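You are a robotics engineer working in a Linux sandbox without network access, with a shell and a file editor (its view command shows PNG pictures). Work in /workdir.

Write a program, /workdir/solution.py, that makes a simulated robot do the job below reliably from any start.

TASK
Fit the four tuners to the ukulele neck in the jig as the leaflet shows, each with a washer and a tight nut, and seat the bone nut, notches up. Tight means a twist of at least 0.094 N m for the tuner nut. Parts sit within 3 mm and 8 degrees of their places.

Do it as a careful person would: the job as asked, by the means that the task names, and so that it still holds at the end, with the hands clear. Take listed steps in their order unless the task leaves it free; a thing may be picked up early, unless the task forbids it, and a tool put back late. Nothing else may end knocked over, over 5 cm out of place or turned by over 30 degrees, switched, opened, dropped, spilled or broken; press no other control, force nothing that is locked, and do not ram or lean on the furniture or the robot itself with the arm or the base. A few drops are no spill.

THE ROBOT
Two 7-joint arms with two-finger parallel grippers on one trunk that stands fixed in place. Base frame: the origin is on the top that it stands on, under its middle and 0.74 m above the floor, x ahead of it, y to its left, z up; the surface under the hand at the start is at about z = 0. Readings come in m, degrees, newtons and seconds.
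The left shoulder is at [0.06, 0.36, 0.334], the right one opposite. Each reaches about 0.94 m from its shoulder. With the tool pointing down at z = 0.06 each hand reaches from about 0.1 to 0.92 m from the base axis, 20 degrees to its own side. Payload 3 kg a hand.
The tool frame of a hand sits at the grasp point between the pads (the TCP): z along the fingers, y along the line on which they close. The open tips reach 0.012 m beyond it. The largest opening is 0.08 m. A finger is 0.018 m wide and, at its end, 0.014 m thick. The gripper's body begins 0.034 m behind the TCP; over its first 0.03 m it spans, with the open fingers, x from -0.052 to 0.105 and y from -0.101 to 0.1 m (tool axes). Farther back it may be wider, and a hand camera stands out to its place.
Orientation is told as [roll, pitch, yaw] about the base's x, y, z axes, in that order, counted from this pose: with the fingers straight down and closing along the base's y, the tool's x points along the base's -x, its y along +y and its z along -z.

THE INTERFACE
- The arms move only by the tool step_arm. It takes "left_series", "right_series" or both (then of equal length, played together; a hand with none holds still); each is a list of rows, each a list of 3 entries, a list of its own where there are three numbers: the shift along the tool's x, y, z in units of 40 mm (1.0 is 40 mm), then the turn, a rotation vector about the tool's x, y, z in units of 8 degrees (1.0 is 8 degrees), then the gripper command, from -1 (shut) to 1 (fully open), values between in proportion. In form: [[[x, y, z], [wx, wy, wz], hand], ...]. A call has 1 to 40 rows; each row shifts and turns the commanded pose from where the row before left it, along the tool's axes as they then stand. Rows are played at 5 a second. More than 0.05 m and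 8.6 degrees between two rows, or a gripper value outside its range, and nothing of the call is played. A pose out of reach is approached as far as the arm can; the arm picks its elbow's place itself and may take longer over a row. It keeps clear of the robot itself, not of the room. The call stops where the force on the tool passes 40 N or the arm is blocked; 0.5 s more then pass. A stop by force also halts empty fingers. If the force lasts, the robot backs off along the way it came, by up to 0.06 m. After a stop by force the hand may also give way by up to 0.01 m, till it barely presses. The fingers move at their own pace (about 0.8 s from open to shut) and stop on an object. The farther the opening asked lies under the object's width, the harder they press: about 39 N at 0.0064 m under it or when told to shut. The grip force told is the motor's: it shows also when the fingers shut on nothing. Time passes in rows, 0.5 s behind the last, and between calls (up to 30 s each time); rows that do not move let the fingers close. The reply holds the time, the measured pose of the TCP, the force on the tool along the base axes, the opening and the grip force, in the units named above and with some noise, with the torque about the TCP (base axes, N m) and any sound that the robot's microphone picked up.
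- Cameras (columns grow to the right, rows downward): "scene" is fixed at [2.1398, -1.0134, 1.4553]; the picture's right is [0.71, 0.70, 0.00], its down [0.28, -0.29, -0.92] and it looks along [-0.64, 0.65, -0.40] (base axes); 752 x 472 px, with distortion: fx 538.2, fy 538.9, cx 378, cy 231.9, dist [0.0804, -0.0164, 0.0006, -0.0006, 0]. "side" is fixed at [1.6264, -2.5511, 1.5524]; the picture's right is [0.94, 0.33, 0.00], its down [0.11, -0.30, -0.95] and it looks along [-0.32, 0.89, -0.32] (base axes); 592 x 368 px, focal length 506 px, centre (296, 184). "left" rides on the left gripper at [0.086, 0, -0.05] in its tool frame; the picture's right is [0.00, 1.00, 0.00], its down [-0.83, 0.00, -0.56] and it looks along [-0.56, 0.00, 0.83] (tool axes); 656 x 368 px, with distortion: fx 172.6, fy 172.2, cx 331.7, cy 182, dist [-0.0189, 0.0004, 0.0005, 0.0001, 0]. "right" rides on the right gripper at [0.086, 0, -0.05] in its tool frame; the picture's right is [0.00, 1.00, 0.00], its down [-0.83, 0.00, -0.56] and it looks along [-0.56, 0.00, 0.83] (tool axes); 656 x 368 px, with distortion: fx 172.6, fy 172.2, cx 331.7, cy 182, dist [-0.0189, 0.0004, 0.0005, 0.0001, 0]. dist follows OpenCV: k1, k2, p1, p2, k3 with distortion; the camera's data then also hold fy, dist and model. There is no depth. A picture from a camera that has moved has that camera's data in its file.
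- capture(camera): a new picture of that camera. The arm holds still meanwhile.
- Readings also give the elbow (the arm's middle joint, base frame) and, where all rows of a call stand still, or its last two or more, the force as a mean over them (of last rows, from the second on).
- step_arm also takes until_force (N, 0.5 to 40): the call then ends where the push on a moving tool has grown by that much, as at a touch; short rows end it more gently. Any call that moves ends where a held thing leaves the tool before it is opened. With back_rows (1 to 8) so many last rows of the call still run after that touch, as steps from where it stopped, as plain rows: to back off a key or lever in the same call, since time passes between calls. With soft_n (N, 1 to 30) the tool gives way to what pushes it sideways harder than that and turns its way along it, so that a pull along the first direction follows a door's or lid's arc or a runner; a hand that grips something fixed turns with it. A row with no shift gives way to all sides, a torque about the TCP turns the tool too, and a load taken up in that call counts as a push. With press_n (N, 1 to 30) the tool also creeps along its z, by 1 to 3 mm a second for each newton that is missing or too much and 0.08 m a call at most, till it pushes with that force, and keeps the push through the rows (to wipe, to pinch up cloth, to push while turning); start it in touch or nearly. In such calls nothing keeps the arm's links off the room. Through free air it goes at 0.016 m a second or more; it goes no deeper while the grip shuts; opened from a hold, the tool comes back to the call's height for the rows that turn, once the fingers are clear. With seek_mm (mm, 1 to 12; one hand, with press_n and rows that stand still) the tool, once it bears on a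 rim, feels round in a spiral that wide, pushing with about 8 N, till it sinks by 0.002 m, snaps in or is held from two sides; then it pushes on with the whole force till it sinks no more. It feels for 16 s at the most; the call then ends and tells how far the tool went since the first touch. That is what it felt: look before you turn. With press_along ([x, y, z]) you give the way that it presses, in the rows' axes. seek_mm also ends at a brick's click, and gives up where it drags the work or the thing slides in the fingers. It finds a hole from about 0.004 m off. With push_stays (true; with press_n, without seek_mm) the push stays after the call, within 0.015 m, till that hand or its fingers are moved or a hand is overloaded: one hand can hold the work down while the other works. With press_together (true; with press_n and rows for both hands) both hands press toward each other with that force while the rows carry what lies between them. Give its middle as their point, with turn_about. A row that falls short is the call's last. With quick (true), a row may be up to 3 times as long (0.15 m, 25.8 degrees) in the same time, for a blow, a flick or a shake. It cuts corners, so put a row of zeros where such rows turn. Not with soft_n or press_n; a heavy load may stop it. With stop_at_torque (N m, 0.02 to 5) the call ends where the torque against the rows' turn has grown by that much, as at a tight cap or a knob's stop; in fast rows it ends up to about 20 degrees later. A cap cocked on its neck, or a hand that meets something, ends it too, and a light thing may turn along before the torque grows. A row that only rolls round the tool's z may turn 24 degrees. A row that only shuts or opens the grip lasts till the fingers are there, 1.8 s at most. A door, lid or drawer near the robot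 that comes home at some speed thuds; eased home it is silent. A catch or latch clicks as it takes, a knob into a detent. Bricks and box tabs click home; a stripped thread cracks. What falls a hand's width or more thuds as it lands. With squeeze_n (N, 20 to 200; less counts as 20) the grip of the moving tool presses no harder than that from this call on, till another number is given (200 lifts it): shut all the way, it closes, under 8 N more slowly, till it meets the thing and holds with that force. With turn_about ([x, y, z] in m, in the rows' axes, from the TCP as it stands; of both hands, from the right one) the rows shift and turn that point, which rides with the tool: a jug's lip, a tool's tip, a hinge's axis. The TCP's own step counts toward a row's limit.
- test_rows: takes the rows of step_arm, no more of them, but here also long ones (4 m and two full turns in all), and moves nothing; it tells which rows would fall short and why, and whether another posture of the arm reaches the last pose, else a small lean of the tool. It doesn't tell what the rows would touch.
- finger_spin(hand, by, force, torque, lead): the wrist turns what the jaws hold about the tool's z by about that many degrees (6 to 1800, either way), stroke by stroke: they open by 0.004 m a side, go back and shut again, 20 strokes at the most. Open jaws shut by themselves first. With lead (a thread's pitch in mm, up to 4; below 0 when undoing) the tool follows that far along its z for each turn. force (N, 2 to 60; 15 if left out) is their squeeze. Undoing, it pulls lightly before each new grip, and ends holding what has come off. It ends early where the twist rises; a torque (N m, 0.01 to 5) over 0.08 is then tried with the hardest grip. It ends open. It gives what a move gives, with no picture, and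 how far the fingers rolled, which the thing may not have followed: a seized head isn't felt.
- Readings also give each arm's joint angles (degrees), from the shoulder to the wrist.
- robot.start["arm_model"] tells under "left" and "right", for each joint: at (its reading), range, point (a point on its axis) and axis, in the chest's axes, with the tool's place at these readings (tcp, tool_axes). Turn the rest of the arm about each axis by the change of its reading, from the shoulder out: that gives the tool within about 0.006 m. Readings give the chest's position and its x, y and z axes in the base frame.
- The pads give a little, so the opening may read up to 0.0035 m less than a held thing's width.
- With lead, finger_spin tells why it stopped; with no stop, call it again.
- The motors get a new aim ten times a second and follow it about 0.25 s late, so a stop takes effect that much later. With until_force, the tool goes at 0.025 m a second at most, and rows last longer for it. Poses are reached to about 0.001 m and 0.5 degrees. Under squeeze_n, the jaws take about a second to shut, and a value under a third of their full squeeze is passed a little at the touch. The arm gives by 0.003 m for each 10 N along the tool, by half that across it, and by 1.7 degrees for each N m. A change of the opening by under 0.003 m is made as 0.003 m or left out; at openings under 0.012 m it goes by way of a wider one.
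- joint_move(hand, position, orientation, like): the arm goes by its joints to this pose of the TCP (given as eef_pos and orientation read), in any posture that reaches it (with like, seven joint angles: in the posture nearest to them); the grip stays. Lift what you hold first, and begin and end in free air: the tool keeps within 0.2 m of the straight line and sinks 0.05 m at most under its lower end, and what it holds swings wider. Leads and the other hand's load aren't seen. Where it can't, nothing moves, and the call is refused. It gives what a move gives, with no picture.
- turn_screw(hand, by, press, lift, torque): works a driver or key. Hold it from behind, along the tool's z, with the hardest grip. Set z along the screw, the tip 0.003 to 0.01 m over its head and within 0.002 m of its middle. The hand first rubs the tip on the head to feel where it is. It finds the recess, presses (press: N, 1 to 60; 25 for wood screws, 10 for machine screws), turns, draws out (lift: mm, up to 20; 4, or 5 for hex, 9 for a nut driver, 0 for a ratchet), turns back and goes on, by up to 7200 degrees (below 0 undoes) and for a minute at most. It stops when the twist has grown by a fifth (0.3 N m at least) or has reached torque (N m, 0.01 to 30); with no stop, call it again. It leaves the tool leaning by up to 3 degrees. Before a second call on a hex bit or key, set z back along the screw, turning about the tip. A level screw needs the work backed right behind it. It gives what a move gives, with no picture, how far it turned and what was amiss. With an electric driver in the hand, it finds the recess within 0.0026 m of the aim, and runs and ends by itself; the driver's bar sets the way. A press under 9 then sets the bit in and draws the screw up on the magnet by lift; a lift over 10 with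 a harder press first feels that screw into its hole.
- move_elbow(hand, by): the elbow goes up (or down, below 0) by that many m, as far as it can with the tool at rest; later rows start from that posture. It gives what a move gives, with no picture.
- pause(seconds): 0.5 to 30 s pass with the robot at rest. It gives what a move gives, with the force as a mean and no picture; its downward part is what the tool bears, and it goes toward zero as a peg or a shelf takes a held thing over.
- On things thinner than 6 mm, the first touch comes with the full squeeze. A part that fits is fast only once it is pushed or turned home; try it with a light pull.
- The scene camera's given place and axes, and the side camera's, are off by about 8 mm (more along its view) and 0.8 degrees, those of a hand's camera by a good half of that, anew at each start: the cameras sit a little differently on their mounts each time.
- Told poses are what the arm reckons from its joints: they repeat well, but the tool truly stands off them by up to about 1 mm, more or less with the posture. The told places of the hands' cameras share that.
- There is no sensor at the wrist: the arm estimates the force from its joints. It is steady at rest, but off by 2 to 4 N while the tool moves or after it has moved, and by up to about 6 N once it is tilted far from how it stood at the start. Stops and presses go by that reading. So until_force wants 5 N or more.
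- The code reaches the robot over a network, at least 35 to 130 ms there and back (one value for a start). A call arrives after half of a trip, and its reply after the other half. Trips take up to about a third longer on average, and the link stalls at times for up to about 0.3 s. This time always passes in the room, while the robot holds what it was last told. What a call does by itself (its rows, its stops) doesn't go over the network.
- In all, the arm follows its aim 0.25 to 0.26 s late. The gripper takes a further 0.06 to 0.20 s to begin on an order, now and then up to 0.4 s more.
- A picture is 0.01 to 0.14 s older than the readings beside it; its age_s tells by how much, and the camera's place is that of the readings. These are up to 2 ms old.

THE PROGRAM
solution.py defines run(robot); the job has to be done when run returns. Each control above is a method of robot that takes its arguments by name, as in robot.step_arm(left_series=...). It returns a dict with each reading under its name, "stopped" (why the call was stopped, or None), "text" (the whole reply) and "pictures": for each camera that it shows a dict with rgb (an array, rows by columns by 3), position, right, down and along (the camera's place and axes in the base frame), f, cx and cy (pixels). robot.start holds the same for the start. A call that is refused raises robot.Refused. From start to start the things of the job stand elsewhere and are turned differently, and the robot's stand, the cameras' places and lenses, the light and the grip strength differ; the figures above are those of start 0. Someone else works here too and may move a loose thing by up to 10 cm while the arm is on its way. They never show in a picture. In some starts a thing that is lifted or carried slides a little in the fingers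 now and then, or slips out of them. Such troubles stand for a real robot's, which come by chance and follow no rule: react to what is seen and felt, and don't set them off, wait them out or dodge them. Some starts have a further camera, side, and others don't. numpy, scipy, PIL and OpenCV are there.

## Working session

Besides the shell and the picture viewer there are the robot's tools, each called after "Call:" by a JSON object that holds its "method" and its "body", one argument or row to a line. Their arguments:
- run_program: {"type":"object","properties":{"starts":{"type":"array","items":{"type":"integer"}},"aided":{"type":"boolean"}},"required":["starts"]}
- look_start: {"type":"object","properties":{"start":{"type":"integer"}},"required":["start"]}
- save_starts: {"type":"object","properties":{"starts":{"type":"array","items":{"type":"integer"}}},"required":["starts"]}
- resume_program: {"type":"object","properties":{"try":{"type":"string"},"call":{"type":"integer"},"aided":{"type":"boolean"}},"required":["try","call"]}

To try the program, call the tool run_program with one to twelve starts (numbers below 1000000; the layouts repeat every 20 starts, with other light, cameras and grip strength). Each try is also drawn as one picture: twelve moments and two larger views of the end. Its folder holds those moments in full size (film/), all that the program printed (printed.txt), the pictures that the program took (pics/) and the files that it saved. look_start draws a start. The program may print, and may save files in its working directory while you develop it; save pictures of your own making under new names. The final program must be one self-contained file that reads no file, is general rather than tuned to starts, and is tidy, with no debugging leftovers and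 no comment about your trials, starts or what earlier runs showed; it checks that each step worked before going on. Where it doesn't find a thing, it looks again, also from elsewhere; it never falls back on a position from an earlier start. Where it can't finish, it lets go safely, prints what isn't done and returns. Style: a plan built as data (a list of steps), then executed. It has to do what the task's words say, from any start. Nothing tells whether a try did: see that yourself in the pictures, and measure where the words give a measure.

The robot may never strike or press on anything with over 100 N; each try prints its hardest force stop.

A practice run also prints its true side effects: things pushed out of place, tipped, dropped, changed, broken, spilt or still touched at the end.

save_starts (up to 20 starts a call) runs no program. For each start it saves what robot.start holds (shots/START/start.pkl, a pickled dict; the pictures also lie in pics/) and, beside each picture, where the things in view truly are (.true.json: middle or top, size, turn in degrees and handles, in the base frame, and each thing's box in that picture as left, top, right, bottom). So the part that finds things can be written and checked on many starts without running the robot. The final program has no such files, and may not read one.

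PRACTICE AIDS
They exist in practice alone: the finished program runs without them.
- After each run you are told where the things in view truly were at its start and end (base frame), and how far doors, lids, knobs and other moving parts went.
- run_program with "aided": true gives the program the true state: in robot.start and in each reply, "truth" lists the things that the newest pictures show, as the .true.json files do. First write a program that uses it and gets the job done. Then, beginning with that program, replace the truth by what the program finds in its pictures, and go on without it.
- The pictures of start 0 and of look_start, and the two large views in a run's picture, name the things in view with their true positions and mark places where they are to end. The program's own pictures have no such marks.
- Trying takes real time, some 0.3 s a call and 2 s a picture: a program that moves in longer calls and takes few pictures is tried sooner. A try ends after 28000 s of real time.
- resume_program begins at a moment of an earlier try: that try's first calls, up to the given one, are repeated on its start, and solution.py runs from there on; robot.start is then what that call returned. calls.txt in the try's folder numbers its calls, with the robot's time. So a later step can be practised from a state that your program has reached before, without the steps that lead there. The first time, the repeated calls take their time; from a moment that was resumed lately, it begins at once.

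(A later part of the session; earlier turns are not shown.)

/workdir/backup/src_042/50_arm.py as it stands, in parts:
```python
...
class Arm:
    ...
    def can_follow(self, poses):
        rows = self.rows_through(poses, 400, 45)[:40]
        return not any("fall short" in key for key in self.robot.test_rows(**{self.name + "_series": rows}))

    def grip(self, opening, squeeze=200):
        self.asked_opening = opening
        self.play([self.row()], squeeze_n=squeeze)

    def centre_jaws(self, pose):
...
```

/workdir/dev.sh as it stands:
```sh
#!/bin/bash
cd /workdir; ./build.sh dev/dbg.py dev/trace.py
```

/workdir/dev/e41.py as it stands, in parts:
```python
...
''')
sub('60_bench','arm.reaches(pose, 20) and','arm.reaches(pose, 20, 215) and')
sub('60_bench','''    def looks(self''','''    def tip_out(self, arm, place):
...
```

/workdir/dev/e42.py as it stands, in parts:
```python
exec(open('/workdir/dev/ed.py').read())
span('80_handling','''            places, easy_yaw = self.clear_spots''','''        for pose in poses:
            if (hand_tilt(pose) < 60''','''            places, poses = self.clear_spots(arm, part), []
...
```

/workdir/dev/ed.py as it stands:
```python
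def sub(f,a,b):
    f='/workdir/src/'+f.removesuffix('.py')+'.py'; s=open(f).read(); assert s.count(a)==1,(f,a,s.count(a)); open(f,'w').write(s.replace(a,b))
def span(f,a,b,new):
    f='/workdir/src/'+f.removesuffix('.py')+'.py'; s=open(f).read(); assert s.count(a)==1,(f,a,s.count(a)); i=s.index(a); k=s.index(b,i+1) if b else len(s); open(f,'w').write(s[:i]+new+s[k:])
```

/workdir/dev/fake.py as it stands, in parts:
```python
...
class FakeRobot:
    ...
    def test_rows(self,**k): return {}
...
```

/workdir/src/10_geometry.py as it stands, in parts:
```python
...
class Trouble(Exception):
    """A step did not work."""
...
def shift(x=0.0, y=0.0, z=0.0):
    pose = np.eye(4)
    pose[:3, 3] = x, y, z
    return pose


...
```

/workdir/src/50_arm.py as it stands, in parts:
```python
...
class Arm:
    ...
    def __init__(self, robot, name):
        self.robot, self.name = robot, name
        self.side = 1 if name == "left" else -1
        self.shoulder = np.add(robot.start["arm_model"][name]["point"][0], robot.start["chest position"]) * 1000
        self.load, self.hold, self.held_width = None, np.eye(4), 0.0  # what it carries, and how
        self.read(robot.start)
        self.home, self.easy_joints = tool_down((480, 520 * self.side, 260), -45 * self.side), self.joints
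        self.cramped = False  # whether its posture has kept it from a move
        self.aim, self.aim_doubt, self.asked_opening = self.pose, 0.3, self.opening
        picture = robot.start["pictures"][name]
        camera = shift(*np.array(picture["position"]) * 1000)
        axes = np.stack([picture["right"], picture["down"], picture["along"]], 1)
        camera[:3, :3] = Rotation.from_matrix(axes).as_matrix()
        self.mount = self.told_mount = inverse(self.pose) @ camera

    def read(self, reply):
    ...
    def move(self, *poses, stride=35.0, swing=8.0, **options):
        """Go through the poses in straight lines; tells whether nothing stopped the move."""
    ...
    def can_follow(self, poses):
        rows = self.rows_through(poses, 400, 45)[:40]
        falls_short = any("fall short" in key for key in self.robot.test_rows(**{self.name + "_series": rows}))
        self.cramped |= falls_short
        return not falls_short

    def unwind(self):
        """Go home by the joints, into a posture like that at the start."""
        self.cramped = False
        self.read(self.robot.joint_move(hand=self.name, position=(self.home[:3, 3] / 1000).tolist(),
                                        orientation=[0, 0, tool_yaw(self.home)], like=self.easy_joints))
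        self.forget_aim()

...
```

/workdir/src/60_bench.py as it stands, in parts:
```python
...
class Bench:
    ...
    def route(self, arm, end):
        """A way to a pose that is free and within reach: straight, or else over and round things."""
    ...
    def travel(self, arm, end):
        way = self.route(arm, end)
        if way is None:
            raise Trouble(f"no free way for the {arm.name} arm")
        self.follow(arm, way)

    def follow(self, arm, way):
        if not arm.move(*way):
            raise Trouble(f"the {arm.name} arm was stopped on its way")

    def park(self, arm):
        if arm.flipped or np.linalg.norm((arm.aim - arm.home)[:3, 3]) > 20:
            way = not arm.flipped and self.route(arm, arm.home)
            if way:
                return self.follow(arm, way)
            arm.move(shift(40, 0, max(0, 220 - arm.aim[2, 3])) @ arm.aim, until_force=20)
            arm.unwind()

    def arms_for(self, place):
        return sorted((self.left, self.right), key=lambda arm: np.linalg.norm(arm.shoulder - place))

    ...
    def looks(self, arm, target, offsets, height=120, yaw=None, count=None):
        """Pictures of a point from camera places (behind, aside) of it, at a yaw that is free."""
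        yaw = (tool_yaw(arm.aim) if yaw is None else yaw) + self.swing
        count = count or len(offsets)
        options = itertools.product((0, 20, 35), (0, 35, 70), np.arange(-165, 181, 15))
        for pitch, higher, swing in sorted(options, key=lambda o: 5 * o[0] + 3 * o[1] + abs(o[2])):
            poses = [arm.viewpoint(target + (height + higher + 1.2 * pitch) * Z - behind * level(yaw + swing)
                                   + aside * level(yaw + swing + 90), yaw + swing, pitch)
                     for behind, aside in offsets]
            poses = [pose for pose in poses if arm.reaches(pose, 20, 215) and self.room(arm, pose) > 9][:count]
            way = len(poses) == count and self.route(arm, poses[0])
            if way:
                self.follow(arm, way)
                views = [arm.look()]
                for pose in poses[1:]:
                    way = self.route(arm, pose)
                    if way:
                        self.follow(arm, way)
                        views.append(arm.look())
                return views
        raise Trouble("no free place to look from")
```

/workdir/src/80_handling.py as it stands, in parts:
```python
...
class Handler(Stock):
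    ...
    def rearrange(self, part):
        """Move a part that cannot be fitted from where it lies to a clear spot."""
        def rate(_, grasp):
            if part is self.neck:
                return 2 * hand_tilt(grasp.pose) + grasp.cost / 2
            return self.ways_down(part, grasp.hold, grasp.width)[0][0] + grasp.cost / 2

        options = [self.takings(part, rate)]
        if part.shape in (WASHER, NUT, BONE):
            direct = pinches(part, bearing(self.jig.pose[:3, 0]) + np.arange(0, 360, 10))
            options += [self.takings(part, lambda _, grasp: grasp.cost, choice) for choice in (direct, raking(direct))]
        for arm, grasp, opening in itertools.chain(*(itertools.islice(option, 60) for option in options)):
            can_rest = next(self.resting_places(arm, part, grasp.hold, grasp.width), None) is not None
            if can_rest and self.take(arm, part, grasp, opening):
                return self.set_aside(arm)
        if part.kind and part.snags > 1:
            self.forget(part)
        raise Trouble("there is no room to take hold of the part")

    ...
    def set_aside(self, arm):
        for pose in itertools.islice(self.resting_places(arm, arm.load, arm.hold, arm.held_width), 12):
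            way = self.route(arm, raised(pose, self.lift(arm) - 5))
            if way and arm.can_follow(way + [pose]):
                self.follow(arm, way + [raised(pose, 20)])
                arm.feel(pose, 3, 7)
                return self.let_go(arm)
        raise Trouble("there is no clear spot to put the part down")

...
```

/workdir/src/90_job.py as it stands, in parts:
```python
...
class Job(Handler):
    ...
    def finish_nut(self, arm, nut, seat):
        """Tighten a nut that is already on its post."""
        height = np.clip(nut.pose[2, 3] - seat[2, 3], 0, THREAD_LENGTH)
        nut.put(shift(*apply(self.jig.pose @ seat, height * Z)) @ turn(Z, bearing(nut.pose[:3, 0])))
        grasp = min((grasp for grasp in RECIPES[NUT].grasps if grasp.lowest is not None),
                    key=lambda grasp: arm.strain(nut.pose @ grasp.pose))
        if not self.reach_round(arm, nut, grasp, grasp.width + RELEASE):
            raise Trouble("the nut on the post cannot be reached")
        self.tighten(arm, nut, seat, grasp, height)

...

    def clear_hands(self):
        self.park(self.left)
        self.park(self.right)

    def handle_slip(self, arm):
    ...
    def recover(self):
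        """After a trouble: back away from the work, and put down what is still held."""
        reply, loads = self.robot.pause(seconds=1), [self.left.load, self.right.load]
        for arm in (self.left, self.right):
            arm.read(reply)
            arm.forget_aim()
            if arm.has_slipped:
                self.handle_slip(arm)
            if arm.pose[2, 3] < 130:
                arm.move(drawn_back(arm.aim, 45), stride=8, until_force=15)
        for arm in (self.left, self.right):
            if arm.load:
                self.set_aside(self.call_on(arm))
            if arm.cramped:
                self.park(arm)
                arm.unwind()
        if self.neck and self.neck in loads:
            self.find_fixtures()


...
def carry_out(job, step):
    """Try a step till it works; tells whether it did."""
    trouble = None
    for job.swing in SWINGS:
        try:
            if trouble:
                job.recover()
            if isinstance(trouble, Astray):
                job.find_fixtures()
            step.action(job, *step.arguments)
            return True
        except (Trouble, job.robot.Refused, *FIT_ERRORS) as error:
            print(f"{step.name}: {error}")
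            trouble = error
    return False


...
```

```bash
cd /workdir; OMP_NUM_THREADS=1 timeout 500 python dev/plan_test.py 'range(20)' 2>&1 | tail -24 | cut -c1-170
```

```text
1: T-- Tr10-- T-- Tr1-- Kl10 Wl15--- W--- Wl10--- W^-- N--- N--- N--- N--- B--- 3
0: T-- Tr5-- Tr10-- T-- K Wl15--- Wl20--- W--- W--- N[l0 t0>0]--- N^-- N--- N--- B--- 6
3: T-- Tr10-- T-- T-- Kl1 Wl15--- W--- W--- W--- N--- N--- N--- B[l0 t0>0]--- 4
2: Tr13-- Tr10-- T-- T[r50 t89>5]-- Kl1 Wl15--- W--- Wl5^-- W--- N--- Nl3--- N--- N[l10 t0>0]--- B--- 7
5: Tr18-- Tr4--(f1) T-- T-- Kl6 Wl15--- W--- W--- W--- N--- N--- N--- Nl0/w5^-- B--- 4
4: Tr20-- T-- T-- Tr7-- K Wl15--- W--- Wl0/w5--- W--- N--- N--- Nl0/w9--- N[l20 t0>0]^-- Bl28--- 7
6: T-- T-- T-- T-- K Wl15--- W^-- Wl15--- Wl5^-- N--- N--- N--- N--- B--- 3
8: T[r31/w5 t90>90][r50 t90>5]-- T-- T-- T-- Kl1 Wl15--- W--- W--- W--- N--- N--- N--- N--- Bl17--- 6
7: T-- Tr2-- Tr6-- T-- Kl6 Wl15--- W--- Wl5--- W--- N--- N--- N[l20 t0>0]--- N--- B--- 7
9: T-- T[r20 t90>15]-- T-- T-- K Wl15--- W^-- W--- W--- N[l0 t0>0]--- N--- N--- N--- B--- 6
10: Tr23-- T-- T-- T-- Kl1 Wl15--- W--- Wr5^-- Wl5^-- N--- N--- N[l10 t0>0]--- B--- 8
11: T-- T-- Tr10-- T-- Kl1 Wl15--- W^-- W--- Wl5^-- N[l0 t0>0]--- N--- N--- B--- 6
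12: T-- Tr14-- Tr13-- T-- Kl5 Wl15--- W^-- Wl15--- Wl5^-- N[l0 t0>0]--- Nl0/w5--- N--- N--- B[l30 t0>0]--- 7
13: T-- T-- Tr6-- T-- Kl1 Wl15--- W--- W--- W--- N[l10/w9 t0>0]--- N--- N--- N[l0 t0>0]--- Bl38/w5--- 11
14: T[r15 t104>35]r35-- T-- T-- T-- Kl1 Wl15--- W--- Wl10--- W--- N[l0 t0>0]--- N--- N--- N[l20 t0>0]--- B--- 10
15: T-- T-- T-- T-- Kl1 Wl20--- W--- Wl20/w9^-- W--- N--- N--- N--- Nl0/w5--- B--- 7
16: T-- T-- T-- T[r20 t90>15]-- K[r5 t5>0] Wl15--- Wl5--- Wl5--- W--- N--- N^-- N--- N[l0 t0>0]--- B[l1 t16>0]--- 7
17: T-- T[r20 t90>15]-- T-- K Wl15--- W--- Wl10--- W^-- N--- N[l0 t0>0]--- N[l0 t0>0]--- N^-- B[l0 t90>35][r15 t35>0]--- 12
19: T-- T-- T-- T-- Kl1 Wl15--- W^-- Wl10--- W--- N--- N--- N--- N--- B--- 3
18: T-- T-- T-- Tr10-- K{l0}(10s) Wl15--- W--- W^-- W--- N--- N--- N--- N--- B--- 13
```

```bash
cd /workdir; cat src/10_geometry.py | head -40; cat src/30_vision.py
```

```text
"""Fit four tuners, washers, nuts and the bone nut to a ukulele neck in its jig.

Lengths are millimetres, angles are degrees and poses are 4x4 matrices in the base
frame. Parts are found by fitting their edges to pictures of the hand cameras.
"""
import itertools
from dataclasses import dataclass, replace
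from functools import cached_property, lru_cache

import cv2
import numpy as np
from scipy.spatial.transform import Rotation


class Trouble(Exception):
    """A step did not work."""


class Astray(Trouble):
    """The jig or the neck is not where it was believed to be."""


# ---------------------------------------------------------------- geometry

X, Y, Z = np.eye(3)
FINGERS_DOWN = np.diag([-1.0, 1.0, -1.0, 1.0])


def shift(x=0.0, y=0.0, z=0.0):
    pose = np.eye(4)
    pose[:3, 3] = x, y, z
    return pose


def turn(axis, degrees=1.0):
    """Rotation by the vector axis * degrees."""
    pose = np.eye(4)
    pose[:3, :3] = cv2.Rodrigues(np.radians(np.asarray(axis, float) * degrees))[0]
    return pose

# ---------------------------------------------------------------- pictures and edge fitting

class View:
    """A picture of a hand camera."""

    def __init__(self, picture, arm):
        self.rgb = picture["rgb"]
        self.arm, self.tool = arm, arm.pose
        self.fingers = finger_shape(round(arm.opening))
        self.focal = np.array([picture["f"], picture.get("fy", picture["f"])])
        self.middle = np.array([picture["cx"], picture["cy"]])
        self.lens = np.array(picture.get("dist", np.zeros(5)), float)

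    @property
    def camera(self):
        return self.tool @ self.arm.mount

    @property
    def eye(self):
        return self.camera[:3, 3]

    @cached_property
    def shades(self):
        """Logarithmic colours, in which an edge is as strong in shadow as in light."""
        return np.log(self.rgb.astype(np.float32) + 25)

    @cached_property
    def directions(self):
        """Edge direction as a doubled-angle vector whose length saturates with contrast."""
        smooth = cv2.GaussianBlur(self.shades, (0, 0), 0.6)
        du, dv = (cv2.Sobel(smooth, -1, *order, scale=1 / 8) for order in ((1, 0), (0, 1)))
        field = np.dstack([(du * du - dv * dv).sum(2), 2 * (du * dv).sum(2)])
        return field / ((du * du + dv * dv).sum(2, keepdims=True) + 0.07 ** 2)

    @cached_property
    def open_pixels(self):
        """Where the picture shows something else than the hand itself."""
        mask = np.zeros(self.rgb.shape[:2], np.uint8)
        mask[2:int(self.middle[1] + 0.78 * self.focal[1]), 2:-2] = 1
        for solid in self.fingers.solids:
            corners = self.project(apply(self.tool, solid.corners))
            cv2.fillConvexPoly(mask, cv2.convexHull(corners.round().astype(np.int32)), 0)
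        return cv2.erode(mask, np.ones((3, 3))).astype(np.float32)

    def project(self, points):
        return self.pixels(apply(inverse(self.camera), points))

    def pixels(self, local):
        depth = np.maximum(local[..., 2], 1.0)
        u, v = local[..., 0] / depth, local[..., 1] / depth
        k1, k2, p1, p2, k3 = self.lens.tolist()
        r2 = np.minimum(u * u + v * v, 9)
        radial = 1 + r2 * (k1 + r2 * (k2 + r2 * k3))
        return self.middle + self.focal * np.stack([u * radial + 2 * p1 * u * v + p2 * (r2 + 2 * u * u),
                                                    v * radial + p1 * (r2 + 2 * v * v) + 2 * p2 * u * v], -1)

    def slopes(self, points):
        """Pixels moved per millimetre along each base axis."""
        here = self.project(points)
        return np.stack([(self.project(points + 0.1 * axis) - here) * 10 for axis in np.eye(3)], -1)

    def sample(self, image, pixels):
        pixels = pixels.astype(np.float32)
        return cv2.remap(image, pixels[..., 0], pixels[..., 1], cv2.INTER_LINEAR,
                         borderMode=cv2.BORDER_REPLICATE)

    def pick(self, image, pixels):
        columns, rows = (np.clip(pixels[..., i] + 0.5, 0, image.shape[1 - i] - 1).astype(int) for i in (0, 1))
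        return image[rows, columns]

    def shows(self, points, hidden_by=()):
        """Whether points lie in the picture and are covered by neither the hand nor other things."""
        pixels = self.project(points)
        local, eye = apply(inverse(self.tool), points), apply(inverse(self.tool), self.eye)
        seen = ((pixels > 3) & (pixels < np.array(self.rgb.shape[1::-1]) - 4)).all(1)
        seen &= local[:, 2] - eye[2] > 0.26 * np.abs(eye[0] - local[:, 0])
        seen &= ~self.fingers.hides(local, eye, 0.5)
        for thing in hidden_by:
            frame = inverse(thing.pose)
            seen &= ~thing.shape.hides(apply(frame, points), apply(frame, self.eye), -0.3)
        return seen

    def edges(self, shape, pose, hidden_by=()):
        """The shape's visible edge samples: points, pixels, normals, slopes across, weights."""
        seen = shape.in_sight(apply(inverse(pose), self.eye))
        seen = seen[self.shows(apply(pose, shape.points[seen]), hidden_by)]
        points = apply(pose, shape.points[seen])
        slopes = self.slopes(points)
        along = np.einsum("nij,nj->ni", slopes, shape.tangents[seen] @ pose[:3, :3].T)
        normals = unit(along[:, ::-1] * (-1, 1))
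        weights = shape.weights[seen] * np.minimum(1, np.linalg.norm(along, axis=1))
        return points, self.project(points), normals, np.einsum("ni,nij->nj", normals, slopes), weights

    def nearest_edges(self, pixels, normals, reach):
        """Offset along each normal to the likeliest edge, and how distinct that edge is."""
        if not len(pixels):
            return np.zeros(0), np.zeros(0)
        half = int(5 * max(1, reach)) + 1
        steps = np.arange(-half, half + 1) / 2
        lines = pixels[:, None] + steps[:, None] * normals[:, None]
        along = normals[:, None, ::-1] * (-1, 1)
        profile = sum(self.sample(self.shades, lines + k * along) for k in (-1, 0, 1)) / 3
        contrast, steps = np.linalg.norm(profile[:, 2:] - profile[:, :-2], axis=2), steps[1:-1]
        rows = np.arange(len(pixels))
        best = (contrast * np.exp(-0.5 * (steps / (1.5 * reach)) ** 2)).argmax(1)
        for _ in range(2):
            around = np.clip(best[:, None] + (-1, 0, 1), 0, len(steps) - 1)
            best = around[rows, contrast[rows[:, None], around].argmax(1)]
        peak = contrast[rows, best]
        crest = np.maximum(contrast - 0.5 * peak[:, None], 0) * (np.abs(steps - steps[best, None]) <= 1.5)
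        return crest @ steps / (crest.sum(1) + 1e-9), peak ** 2 / (peak ** 2 + 0.08 ** 2)


def doubled(normals):
    u, v = normals[..., 0], normals[..., 1]
    return np.stack([u * u - v * v, 2 * u * v], -1)


def support(shape, pose, views, hidden_by=(), across=None):
    """How much of the shape's edges (or of those across a level way) the pictures show, and how much they should."""
    total, weight = 0.0, 3.0 if across is None else 1.0
    for view in views:
        _, pixels, normals, slopes, weights = view.edges(shape, pose, hidden_by)
        if across is not None:
            weights = weights * (unit(slopes * (1, 1, 0)) @ across) ** 8
        if len(pixels):
            found = view.sample(view.directions, pixels[None])[0]
            total += (found * doubled(normals)).sum(1) @ weights
            weight += weights.sum()
    return total, weight


def match(shape, pose, views, hidden_by=()):
    """How well the pictures show the shape at this pose, from about 0 to 1."""
    return np.divide(*support(shape, pose, views, hidden_by))


def weakest_match(shape, pose, views, hidden_by):
    """The match of the edges that run the worst shown way; a mere straight edge scores nothing."""
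    return min(np.divide(*support(shape, pose, views, hidden_by, level(way))) for way in range(0, 180, 30))


def evidence(shape, pose, views, hidden_by=()):
    """A score to choose between shapes or poses that show different amounts of edge."""
    return np.dot(support(shape, pose, views, hidden_by), (1, -0.25))


def robust_step(rows, offsets, weights, reach, slack, so_far):
    """Least squares that discounts stray edges and keeps within the slack of the first guess."""
    rows, step = rows * slack, np.zeros(len(slack))
    prior = so_far / np.maximum(slack, 1e-9)
    for _ in range(5):
        trust = 4 * weights / (1 + ((offsets - rows @ step) / (0.7 * reach)) ** 2) ** 2
        step = np.linalg.solve(rows.T @ (trust[:, None] * rows) + np.eye(len(slack)),
                               rows.T @ (trust * offsets) - prior)
    return step * slack


def motion_rows(frame, points, slopes):
    """Pixels moved by shifts along and turns about a frame's axes."""
    local = slopes @ frame[:3, :3]
    return np.c_[local, np.radians(np.cross(apply(inverse(frame), points), local))]


def small_motion(step):
    return shift(*step[:3]) @ turn(step[3:])


COARSE, FINE = (4, 3, 2, 1.5, 1, 1, 0.7, 0.7), (1.5, 1, 1, 0.7, 0.7)
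FREE, FLAT = (2, 2, 2, 5, 5, 5), (2, 2, 0, 0, 0, 5)


def fit(shape, pose, views, slack=FREE, reaches=FINE, hidden_by=(), frame=None):
    """Refine a pose; slack is its doubt along and about a frame, by default upright at its centre."""
    slack, so_far = np.array(slack, float), np.zeros(6)
    frame = inverse(pose) @ (shift(*apply(pose, shape.centre)) if frame is None else frame)
    for reach in reaches:
        terms = []
        for view in views:
            points, pixels, normals, slopes, weights = view.edges(shape, pose, hidden_by)
            offsets, distinct = view.nearest_edges(pixels, normals, reach)
            terms.append((motion_rows(pose @ frame, points, slopes), offsets, weights * distinct))
        step = robust_step(*map(np.concatenate, zip(*terms)), reach, slack, so_far)
        pose, so_far = pose @ frame @ small_motion(step) @ inverse(frame), so_far + step
    return pose


def fit_mount(arm, shape, pose, views, reaches, hidden_by=()):
    """Refine the camera's place on the hand together with a shape's place on the bench."""
    slack, so_far = np.array([5, 5, 8, 0.6, 0.6, 0.6, 8, 8, 0, 0, 0, 2]), np.zeros(12)
    for reach in reaches:
        terms = []
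        for view in views:
            points, pixels, normals, slopes, weights = view.edges(shape, pose, hidden_by)
            offsets, distinct = view.nearest_edges(pixels, normals, reach)
            rows = np.c_[-motion_rows(view.camera, points, slopes), motion_rows(pose, points, slopes)]
            terms.append((rows, offsets, weights * distinct))
        step = robust_step(*map(np.concatenate, zip(*terms)), reach, slack, so_far)
        arm.mount = arm.mount @ small_motion(step[:6])
        pose, so_far = pose @ small_motion(step[6:]), so_far + step
    return pose


def rough_match(shape, poses, views, blur, thin):
    """The match of many poses at once, on blurred edges and with every thin-th sample."""
    chosen = np.random.default_rng(0).permutation(len(shape.points))[::thin]
    points, tangents, weights = shape.points[chosen], shape.tangents[chosen], shape.weights[chosen]
    total, weight = np.zeros(len(poses)), np.full(len(poses), 3.0)
    for view in views:
        field = cv2.GaussianBlur(view.directions * view.open_pixels[..., None], (0, 0), blur)
        for part in np.array_split(np.arange(len(poses)), len(poses) * len(chosen) // 300000 + 1):
            local = (inverse(view.camera) @ poses[part])[:, :3].astype(np.float32)
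            eyes = -np.einsum("nji,nj->ni", local[..., :3], local[..., 3])
            front_a, front_b = (eyes @ face[chosen].T > (points * face[chosen]).sum(1)
                                for face in (shape.face_a, shape.face_b))
            pose, sample = np.nonzero(np.where(shape.outline_only[chosen], front_a ^ front_b, front_a | front_b))
            place = (local @ np.c_[points, np.ones(len(points))].T.astype(np.float32))[pose, :, sample]
            way = (local[..., :3] @ tangents.T.astype(np.float32))[pose, :, sample]
            along = way[:, :2] - place[:, :2] * way[:, 2:] / np.maximum(place[:, 2:], 1)
            length = np.linalg.norm(along, axis=1) + 1e-9
            pixels = view.pixels(place)
            counts = weights[sample] * np.minimum(length, 1) * view.pick(view.open_pixels, pixels)
            agree = -(view.pick(field, pixels) * doubled(along / length[:, None])).sum(1)
            total[part] += np.bincount(pose, agree * counts, len(part))
            weight[part] += np.bincount(pose, counts, len(part))
    return total / np.maximum(weight, 0.6 * weight.max())


def search(shape, poses, views, blur=1.5, thin=3, count=1, apart=6.0):
    """The best matching of many poses, each unlike the better ones."""
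    found, scores = [], rough_match(shape, poses, views, blur, thin)
    order = np.argsort(-scores)[:3000]
    tips = np.einsum("nij,kj->nki", poses[order, :3, :3], shape.centre + np.diag(shape.half)) + poses[order, None, :3, 3]
    while len(order) and len(found) < count:
        found.append(poses[order[0]])
        unlike = np.linalg.norm(tips - tips[0], axis=2).max(1) > apart
        order, tips = order[unlike], tips[unlike]
    return found


def scattered(poses, centre, count, shifts, swing):
    """The poses and random neighbours of them, shifted along and turned about their own axes."""
    chance = np.random.default_rng(count)
    poses = np.repeat(poses, count, 0)
    motions = np.tile(np.eye(4), (len(poses), 1, 1))
    motions[:, :3, :3] = Rotation.from_rotvec(chance.normal(0, swing, (len(poses), 3)), degrees=True).as_matrix()
    motions[:, :3, 3] = centre - motions[:, :3, :3] @ centre + chance.normal(0, shifts, (len(poses), 3))
    motions[::count] = np.eye(4)
    return poses @ motions


def steps(reach, step):
    return np.arange(-(reach // step), reach // step + 1) * step


def grid(xs, ys, zs=(0,)):
    return np.stack(np.meshgrid(xs, ys, zs, indexing="ij"), -1)


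def spread(turns, places, anchor=(0, 0, 0)):
    """Every turn combined with every place of the anchor."""
    places = np.reshape(places, (-1, 3))
    poses = np.repeat(np.asarray(turns) @ shift(*-np.asarray(anchor, float)), len(places), 0)
    poses[:, :3, 3] += np.tile(places, (len(turns), 1))
    return poses
```

```bash
cd /workdir; cat > /tmp/e.py <<'E'
exec(open('/workdir/dev/ed.py').read())
span('60_bench','    def park(self, arm):','    def arms_for','''    def park(self, arm, unwind=False):
        """Bring an arm home, by its joints if its posture is in the way."""
        at_home = np.linalg.norm((arm.aim - arm.home)[:3, 3]) < 20
        way = not (at_home or arm.flipped) and self.route(arm, arm.home)
        if way:
            self.follow(arm, way)
        if unwind or arm.flipped or not (way or at_home):
            arm.unwind()

''')
sub('50_arm','''        self.cramped = False  # whether its posture has kept it from a move
''','')
span('50_arm','''        falls_short = any(''','''        self.read(self.robot.joint_move''','''        return not any("fall short" in key for key in self.robot.test_rows(**{self.name + "_series": rows}))

    def unwind(self):
        """Rise and go home by the joints, into a posture like that at the start."""
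        self.move(shift(40, 0, max(0, 220 - self.aim[2, 3])) @ self.aim, until_force=20)
''')
sub('90_job','''            if arm.cramped:
                self.park(arm)
                arm.unwind()
''','')
sub('90_job','''    def clear_hands(self):
        self.park(self.left)
        self.park(self.right)
''','''    def clear_hands(self, unwind=False):
        self.park(self.left, unwind)
        self.park(self.right, unwind)
''')
sub('90_job','''            if isinstance(trouble, Astray):
''','''            if isinstance(trouble, Stuck):
                job.clear_hands(unwind=True)
            if isinstance(trouble, Astray):
''')
sub('10_geometry','''class Astray(Trouble):''','''class Stuck(Trouble):
    """An arm has no way to where it is wanted."""


class Astray(Trouble):''')
sub('60_bench','raise Trouble(f"no free way','raise Stuck(f"no free way')
sub('60_bench','raise Trouble("no free place','raise Stuck("no free place')
sub('80_handling','raise Trouble("there is no room','raise Stuck("there is no room')
sub('80_handling','''        raise Trouble("there is no clear spot''','''        self.park(arm, unwind=True)
        raise Trouble("there is no clear spot''')
sub('90_job','raise Trouble("the nut on the post cannot','raise Stuck("the nut on the post cannot')
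E
python /tmp/e.py; ./dev.sh; grep -n "cramped" src/*; cp -r src backup/src_044; cat src/40_find.py
```

```text
2341 solution.py
# ---------------------------------------------------------------- finding things in pictures

def blurred(image, sigma):
    return cv2.GaussianBlur(image.astype(np.float32), (0, 0), sigma)


def peaks(image, apart, count):
    """Indices of the highest local maxima."""
    rows, columns = np.nonzero(image == cv2.dilate(image, np.ones((apart, apart))))
    order = np.argsort(-image[rows, columns])[:count]
    return list(zip(rows[order], columns[order]))


def best_fit(shape, poses, views, slack, reaches, hidden_by=()):
    """The pose that matches best after fitting, and its match."""
    fitted = [fit(shape, pose, views, slack, reaches, hidden_by) for pose in poses]
    pose = max(fitted, key=lambda pose: evidence(shape, pose, views, hidden_by))
    return pose, match(shape, pose, views, hidden_by)


def green_middle(views):
    """The middle of the largest green patch on the table."""
    cells = grid(np.arange(150, 800, 4), steps(700, 4), [MAT_TOP])[:, :, 0]
    green = np.max([view.pick(blurred(view.shades[..., 1] - view.shades[..., 0], 1) * view.open_pixels,
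                              view.project(cells)) for view in views], 0)
    patches = cv2.findContours(np.uint8(green >= np.percentile(green, 92) / 3), cv2.RETR_EXTERNAL, cv2.CHAIN_APPROX_NONE)[0]
    column, row = cv2.minAreaRect(max(patches, key=cv2.contourArea))[0]
    return cells[round(row), round(column)]


def find_mat(views):
    """Find the mat with a camera whose place on the hand is still rough, and improve that."""
    arm, options = views[0].arm, []
    arm.mount = arm.told_mount
    places = green_middle(views) + grid(steps(32, 4), steps(40, 4), (-10, 0, 10))
    poses = spread([turn(Z, yaw) for yaw in steps(30, 1.5)], places, (*MAT.centre[:2], MAT_TOP))
    for pose, reaches in itertools.product(search(MAT, poses, views, 3, 2, 3, 12), ((8, 6, 5), (5, 5, 4))):
        arm.mount = arm.told_mount
        pose = fit_mount(arm, MAT, raised(pose, -pose[2, 3]), views, reaches + COARSE[2:])
        options.append((match(MAT, pose, views), pose, arm.mount))
    _, pose, arm.mount = max(options, key=lambda option: option[0])
    return pose


def find_flat(shape, near, reach, swing, views, hidden_by=()):
    """Find a big thing that stands flat, within a reach and a swing of a pose."""
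    poses = spread([near @ turn(Z, yaw) for yaw in steps(swing, 1.5)], grid(*(steps(r, 4) for r in reach)))
    poses = [near, *search(shape, poses, views, 1.5, 5, count=4)]
    return best_fit(shape, poses, views, (4, 4, 0, 0, 0, 2), COARSE, hidden_by)


def neck_cells(mat):
    return apply(mat, grid(np.arange(-90, 260, 5), steps(520, 5), [45]).reshape(-1, 3))


def find_upright_neck(mat, views):
    """Find the neck, starting from the red of its head."""
    cells, poses = neck_cells(mat), []
    red = np.max([view.pick(blurred(view.shades[..., 0] - view.shades[..., 1], 4) * view.open_pixels,
                            view.project(cells)) for view in views], 0)
    places = cells[np.argsort(-red)[:500], None] + np.outer((-25, -5, 15, 35), Z)
    heads = spread([turn(Z, yaw) for yaw in range(0, 360, 9)], places, HEAD.centre)
    for head in search(HEAD, heads, views, 2, 3, count=6, apart=15):
        head = fit(HEAD, head, views, (5, 5, 10, 5, 5, 5), (5, 4, 3, 2))
        centre, across = apply(head, HEAD.centre), unit(np.cross(head[:3, 1], Z))
        swings = [about(centre, turn(Z, yaw) @ turn(across, pitch)) for yaw in steps(10, 1) for pitch in steps(14, 2)]
        poses += search(NECK, np.array(swings) @ head, views)
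    return best_fit(NECK, poses, views, (3, 3, 5, 4, 4, 3), COARSE)


def neck_mask(view, cells):
    """Where a picture shows the neck, which is rosier than the mat and the pale wood on the cells."""
    rosy = blurred(view.shades @ (1, -2, 1), 1)
    mask = rosy > np.percentile(view.pick(rosy, view.project(cells[view.shows(cells)])), 80) + 0.12
    return blurred(np.where(view.open_pixels, cv2.dilate(mask.astype(np.uint8), np.ones((3, 3))), 0.6), 1.5)


def find_fallen_neck(mat, before, views):
    """Find the neck rolled over by any angle, by its colour and its edges; it points about as it did before."""
    cells, options = neck_cells(mat), []
    masks = [neck_mask(view, cells) for view in views]

    def cover(points):
        return np.mean([view.pick(mask, view.project(points)) for view, mask in zip(views, masks)], 0)

    def best_of(poses):
        corners = (poses[:, :3, :3] @ NECK.corners.T + poses[:, :3, 3:]).transpose(0, 2, 1)
        return poses[np.argsort(-cover(corners).mean(1) - 0.5 * rough_match(NECK, poses, views, 1.5, 12))[:4]]

    places = cells[np.argsort(-cover(cells))[:300], :2].astype(np.float32)
    way, middle = cv2.fitLine(places, cv2.DIST_WELSCH, 20, 0.01, 0.01).reshape(2, 2)
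    line = shift(*middle, 50) @ turn(Z, bearing(way * np.sign(way @ before[:2, 1])) - 90)
    for roll, along in itertools.product(range(0, 360, 30), (-60, 60)):
        poses = [line @ shift(0, along) @ turn(Y, roll) @ shift(*-NECK_AXIS)]
        for scale, count in ((1.0, 2000), (0.4, 150), (0.2, 150), (0.1, 100)):
            poses = best_of(scattered(poses, NECK_AXIS, count, scale * np.array([10, 45, 10]), scale * np.array([3, 15, 3])))
        options.append(fit(NECK, poses[0], views, (3, 3, 5, 4, 4, 3), COARSE[2:]))
    pose = best_of(np.array(options))[0]
    return pose, match(NECK, pose, views)


class Ground:
    """The height of the table and of the level tops of some things."""

    def __init__(self, things):
        self.heights = np.zeros((1600, 1000), np.float32)
        tops = [apply(thing.pose, solid.corners) for thing in things for solid in thing.shape.solids]
        for top in sorted(tops, key=lambda top: top[:, 2].max()):
            corners = np.round(top[:, :2] + (0, 800)).astype(np.int32)
            cv2.fillConvexPoly(self.heights, cv2.convexHull(corners), float(top[:, 2].max()))

    def under(self, points):
        return self.heights[np.clip(points[..., 1] + 800.5, 0, 1599).astype(int),
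                            np.clip(points[..., 0] + 0.5, 0, 999).astype(int)]

    def settle(self, shape, poses):
        """The poses, raised or lowered till the shape touches the ground."""
        points = shape.skeleton[::len(shape.skeleton) // 60 + 1]
        points = np.vstack([points, shape.corners[::len(shape.corners) // 60 + 1]]).astype(np.float32)
        points = points @ poses[:, :3, :3].transpose(0, 2, 1).astype(np.float32) + poses[:, None, :3, 3]
        poses = poses.copy()
        poses[:, 2, 3] += (self.under(points) - points[..., 2]).max(1)
        return poses


def paleness(colours):
    """Grey and white stand out from the green mat, the wood and any mix of the two."""
    value = np.log(colours + 8.0) @ (0.4, -1.4, 1)
    return value + 1.5 - cv2.medianBlur(np.clip(value * 100 + 150, 0, 255).astype(np.uint8), 25) / 100


def steeliness(colours):
    """A nut shows pale unless it mirrors the wood, and its hole is a dark dot."""
    shade = blurred(np.log(colours + 8.0).mean(2), 2)
    xx, yy, xy = (cv2.Sobel(shade, -1, *order) for order in ((2, 0), (0, 2), (1, 1)))
    return paleness(colours) + np.maximum(0, xx + yy - np.hypot(xx - yy, 2 * xy))


def beyond_wood(value):
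    around = cv2.medianBlur(np.clip(value * 100 + 50, 0, 255).astype(np.uint8), 31) / 100 - 0.5
    return np.clip(value - np.maximum(around, np.percentile(around, 70)), 0, 0.7) / 4


def warmth(colours):
    """The orange knobs are warmer than the wood."""
    return beyond_wood(np.log(colours + 8.0) @ (1, 0, -1))


def yellowness(colours):
    """Brass is yellower than the wood, the mat and the neck."""
    red, green, blue = np.log(colours + 8.0).transpose(2, 0, 1)
    return beyond_wood(green - blue - 2 * np.maximum(0, red - green - 0.45))


@dataclass(frozen=True, eq=False)
class Kind:
    """A kind of loose part, and how it shows in pictures."""
    name: str
    count: int
    shapes: tuple
    cue: object  # colours to a map in which the part is a spot
    faintest: float  # spot that is worth a fit
    sure: float  # match from close by that leaves no doubt
    spot_size: float
    spot_heights: tuple
    anchor: tuple  # where the spot is in the first shape; in its mirror image, y is opposite
    period: float  # turning by this about z changes nothing
    step: float  # between the orientations that are tried

    def anchor_of(self, shape):
        return np.multiply(self.anchor, (1, 1 if shape is self.shapes[0] else -1, 1))

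    @cached_property
    def flat_turns(self):
        return [turn(Z, yaw) for yaw in np.arange(0, self.period, self.step / 2)]

    @cached_property
    def any_turns(self):
        most = 180 if self.period == 360 else 90
        return [turn(Z, yaw) @ turn(Y, lean) @ turn(Z, spin)
                for lean in np.arange(self.step, most + 1, self.step)
                for yaw in np.linspace(0, 360, 1 + int(360 * np.sin(np.radians(lean)) / self.step), False)
                for spin in np.arange(0, self.period, self.step)]


TUNER_KIND = Kind("tuner", 4, (TUNERS[1], TUNERS[-1]), warmth, 0.025, 0.35, 4, (7, 17, 28, 39), (30, 5, 6), 360, 12)
WASHER_KIND = Kind("washer", 4, (WASHER,), yellowness, 0.008, 0.4, 5, (2, 8), (0, 0, 1), 1, 15)
NUT_KIND = Kind("nut", 4, (NUT,), steeliness, 0.025, 0.42, 3.5, (5,), (0, 0, 3), 60, 20)
BONE_KIND = Kind("bone nut", 1, (BONE,), paleness, 0.025, 0.45, 7, (6,), (0, 0, 5), 180, 15)
KINDS = (TUNER_KIND, WASHER_KIND, BONE_KIND, NUT_KIND)


def spots(kind, cells, views, ground, hidden_by):
    """Places over a 1.5 mm grid of cells whose colour suggests a kind of part, likeliest first."""
    layers = []
    for height in kind.spot_heights:
        points = np.dstack([cells[..., :2], ground.under(cells) + height])
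        total, weight, some = 0, 0.1, points[::4, ::4]
        for view in views:
            shown = np.kron(view.shows(some.reshape(-1, 3), hidden_by).reshape(some.shape[:2]), np.ones((4, 4)))
            shown = cv2.erode(shown[:points.shape[0], :points.shape[1]], np.ones((5, 5)))
            shown *= (200 / np.linalg.norm(points - view.eye, axis=2)) ** 3
            total, weight = total + shown * kind.cue(view.sample(view.rgb, view.project(points))), weight + shown
        layers.append((blurred(total / weight, kind.spot_size / 1.5), points))
    strength = np.max([layer for layer, _ in layers], 0)
    return [max(layers, key=lambda layer: layer[0][peak])[1][peak]
            for peak in peaks(strength, 9, 40) if strength[peak] > kind.faintest]


def laid_flat(shape, pose, views, ground, hidden_by):
    """The pose refitted with the shape's most nearly upright axis exactly so, on the ground."""
    up = np.abs(pose[2, :3]).argmax()
    centre = apply(pose, shape.centre)
    pose = about(centre, onto(pose[:3, up] * np.sign(pose[2, up]), Z)) @ pose
    pose = raised(pose, ground.under(centre) - apply(pose, shape.corners)[:, 2].min())
    return fit(shape, pose, views, FLAT, FINE, hidden_by)


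def notch_evidence(pose, views, hidden_by):
    """Above zero where the bone nut shows dark notches at this pose, below where they are lacking."""
    notches = grid((-1.5, 0, 1.5), (-13.5, -4.5, 4.5, 13.5), [BONE_HEIGHT]).reshape(-1, 3)
    across = apply(pose, notches[:, None] + np.outer((-2.2, 2.2, -0.6, 0, 0.6), Y))
    total = 0.0
    for view in views:
        facing = unit(view.eye - apply(pose, BONE.centre)) @ pose[:3, 2]
        light = view.sample(view.shades, view.project(across)).mean(2)
        darkness = np.clip(light[:, :2].min(1) - light[:, 2:].min(1), -0.03, 0.12)
        total += max(facing, 0) * (darkness - 0.02) @ view.shows(across[:, 3], hidden_by)
    return total


def tint(kind, point, views, hidden_by):
    """How strongly most views show the kind's colour at a point."""
    cells = point + grid(steps(24, 1.5), steps(24, 1.5))[:, :, 0]
    shown = [blurred(kind.cue(view.sample(view.rgb, view.project(cells))), kind.spot_size / 1.5)[16, 16]
             for view in views if view.shows(point[None], hidden_by)[0]]
    return np.median(shown or [0])


def brassiness(shape, pose, views, hidden_by):
    """How much yellower than the wood the face of a ring gets in any picture."""
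    points, found = apply(pose, ring(5.8, shape.centre[2] + shape.half[2] - 0.5, 16)), []
    for view in views:
        shown, yellow = view.shows(points, hidden_by), view.shades[..., 1] - view.shades[..., 2]
        if shown.sum() > 4:
            found.append(np.percentile(view.sample(yellow, view.project(points[None, shown])), 85)
                         - np.percentile(yellow[view.open_pixels > 0][::7], 85))
    return max(found, default=0.15)


def likeness(kind, shape, pose, spot, views, hidden_by):
    """The match of a part near a spot, if it can lie there, is of the right metal and shows all round."""
    core = apply(pose, shape.centre + (shape.corners - shape.centre) * (0.5 if kind is not TUNER_KIND else 0))
    buried = any(thing.shape.distance(apply(inverse(thing.pose), core)).min() < -1 for thing in hidden_by if not thing.kind)
    if buried or np.linalg.norm(apply(pose, kind.anchor_of(shape)) - spot) > 25:
        return 0.0
    if (shape is WASHER and brassiness(shape, pose, views, hidden_by) < 0.12
            or shape is NUT and brassiness(shape, pose, views, hidden_by) > 0.17):
        return 0.0
    return min(match(shape, pose, views, hidden_by),
               weakest_match(shape, pose, views, hidden_by) + (0.22 if shape in (WASHER, NUT) else 0.4))


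def identify(kind, spot, views, ground, hidden_by, thorough, guesses=()):
    """The part that best explains a spot; only flat or guessed poses are tried unless thorough."""
    views = sorted((view for view in views if view.shows(spot[None])[0]),
                   key=lambda view: np.linalg.norm(view.eye - spot))[:4]
    turns = kind.flat_turns + kind.any_turns * thorough
    shifts = steps(min(kind.spot_size * 1.8, (30000 / len(turns)) ** 0.5), 2)
    if not views:
        return Thing(kind.shapes[0], shift(*spot), kind)
    options = []
    for shape in kind.shapes:
        anchor = kind.anchor_of(shape)
        poses = ground.settle(shape, spread(turns, spot + grid(shifts, shifts), anchor))
        misfit = np.abs(poses[:, 2] @ np.r_[anchor, 1] - spot[2])
        poses = [*search(shape, poses[misfit < misfit.min() + 12], views, 1.7, 3, 40 if thorough else 4, 4), *guesses]
        for blur, scale, count in ((1.4, 1.0, 12), (0.8, 0.4, 3)):
            near = scattered(poses, shape.centre, 200, scale * (1 + 0.12 * shape.half), scale * 6)
            poses = search(shape, near, views, blur, 2, count, 3)
        options.append((shape, best_fit(shape, [*poses, *guesses], views, FREE, COARSE[3:], hidden_by)[0]))
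    shape, pose = max(options, key=lambda option: evidence(*option, views, hidden_by))
    ways_up = pose, pose @ about(shape.centre, turn(Y, 180))
    if kind is BONE_KIND:
        pose = max(ways_up, key=lambda way: notch_evidence(way, views, hidden_by))
    elif kind is not TUNER_KIND:
        pose = min(ways_up, key=tilt)
    flat = laid_flat(shape, pose, views, ground, hidden_by)
    free_match, flat_match = (likeness(kind, shape, option, spot, views, hidden_by) for option in (pose, flat))
    is_flat = flat_match > free_match - 0.05 and gap(flat, pose)[1] < (25 if kind is BONE_KIND else 12)
    return Thing(shape, flat if is_flat else pose, kind, max(free_match, flat_match))
```

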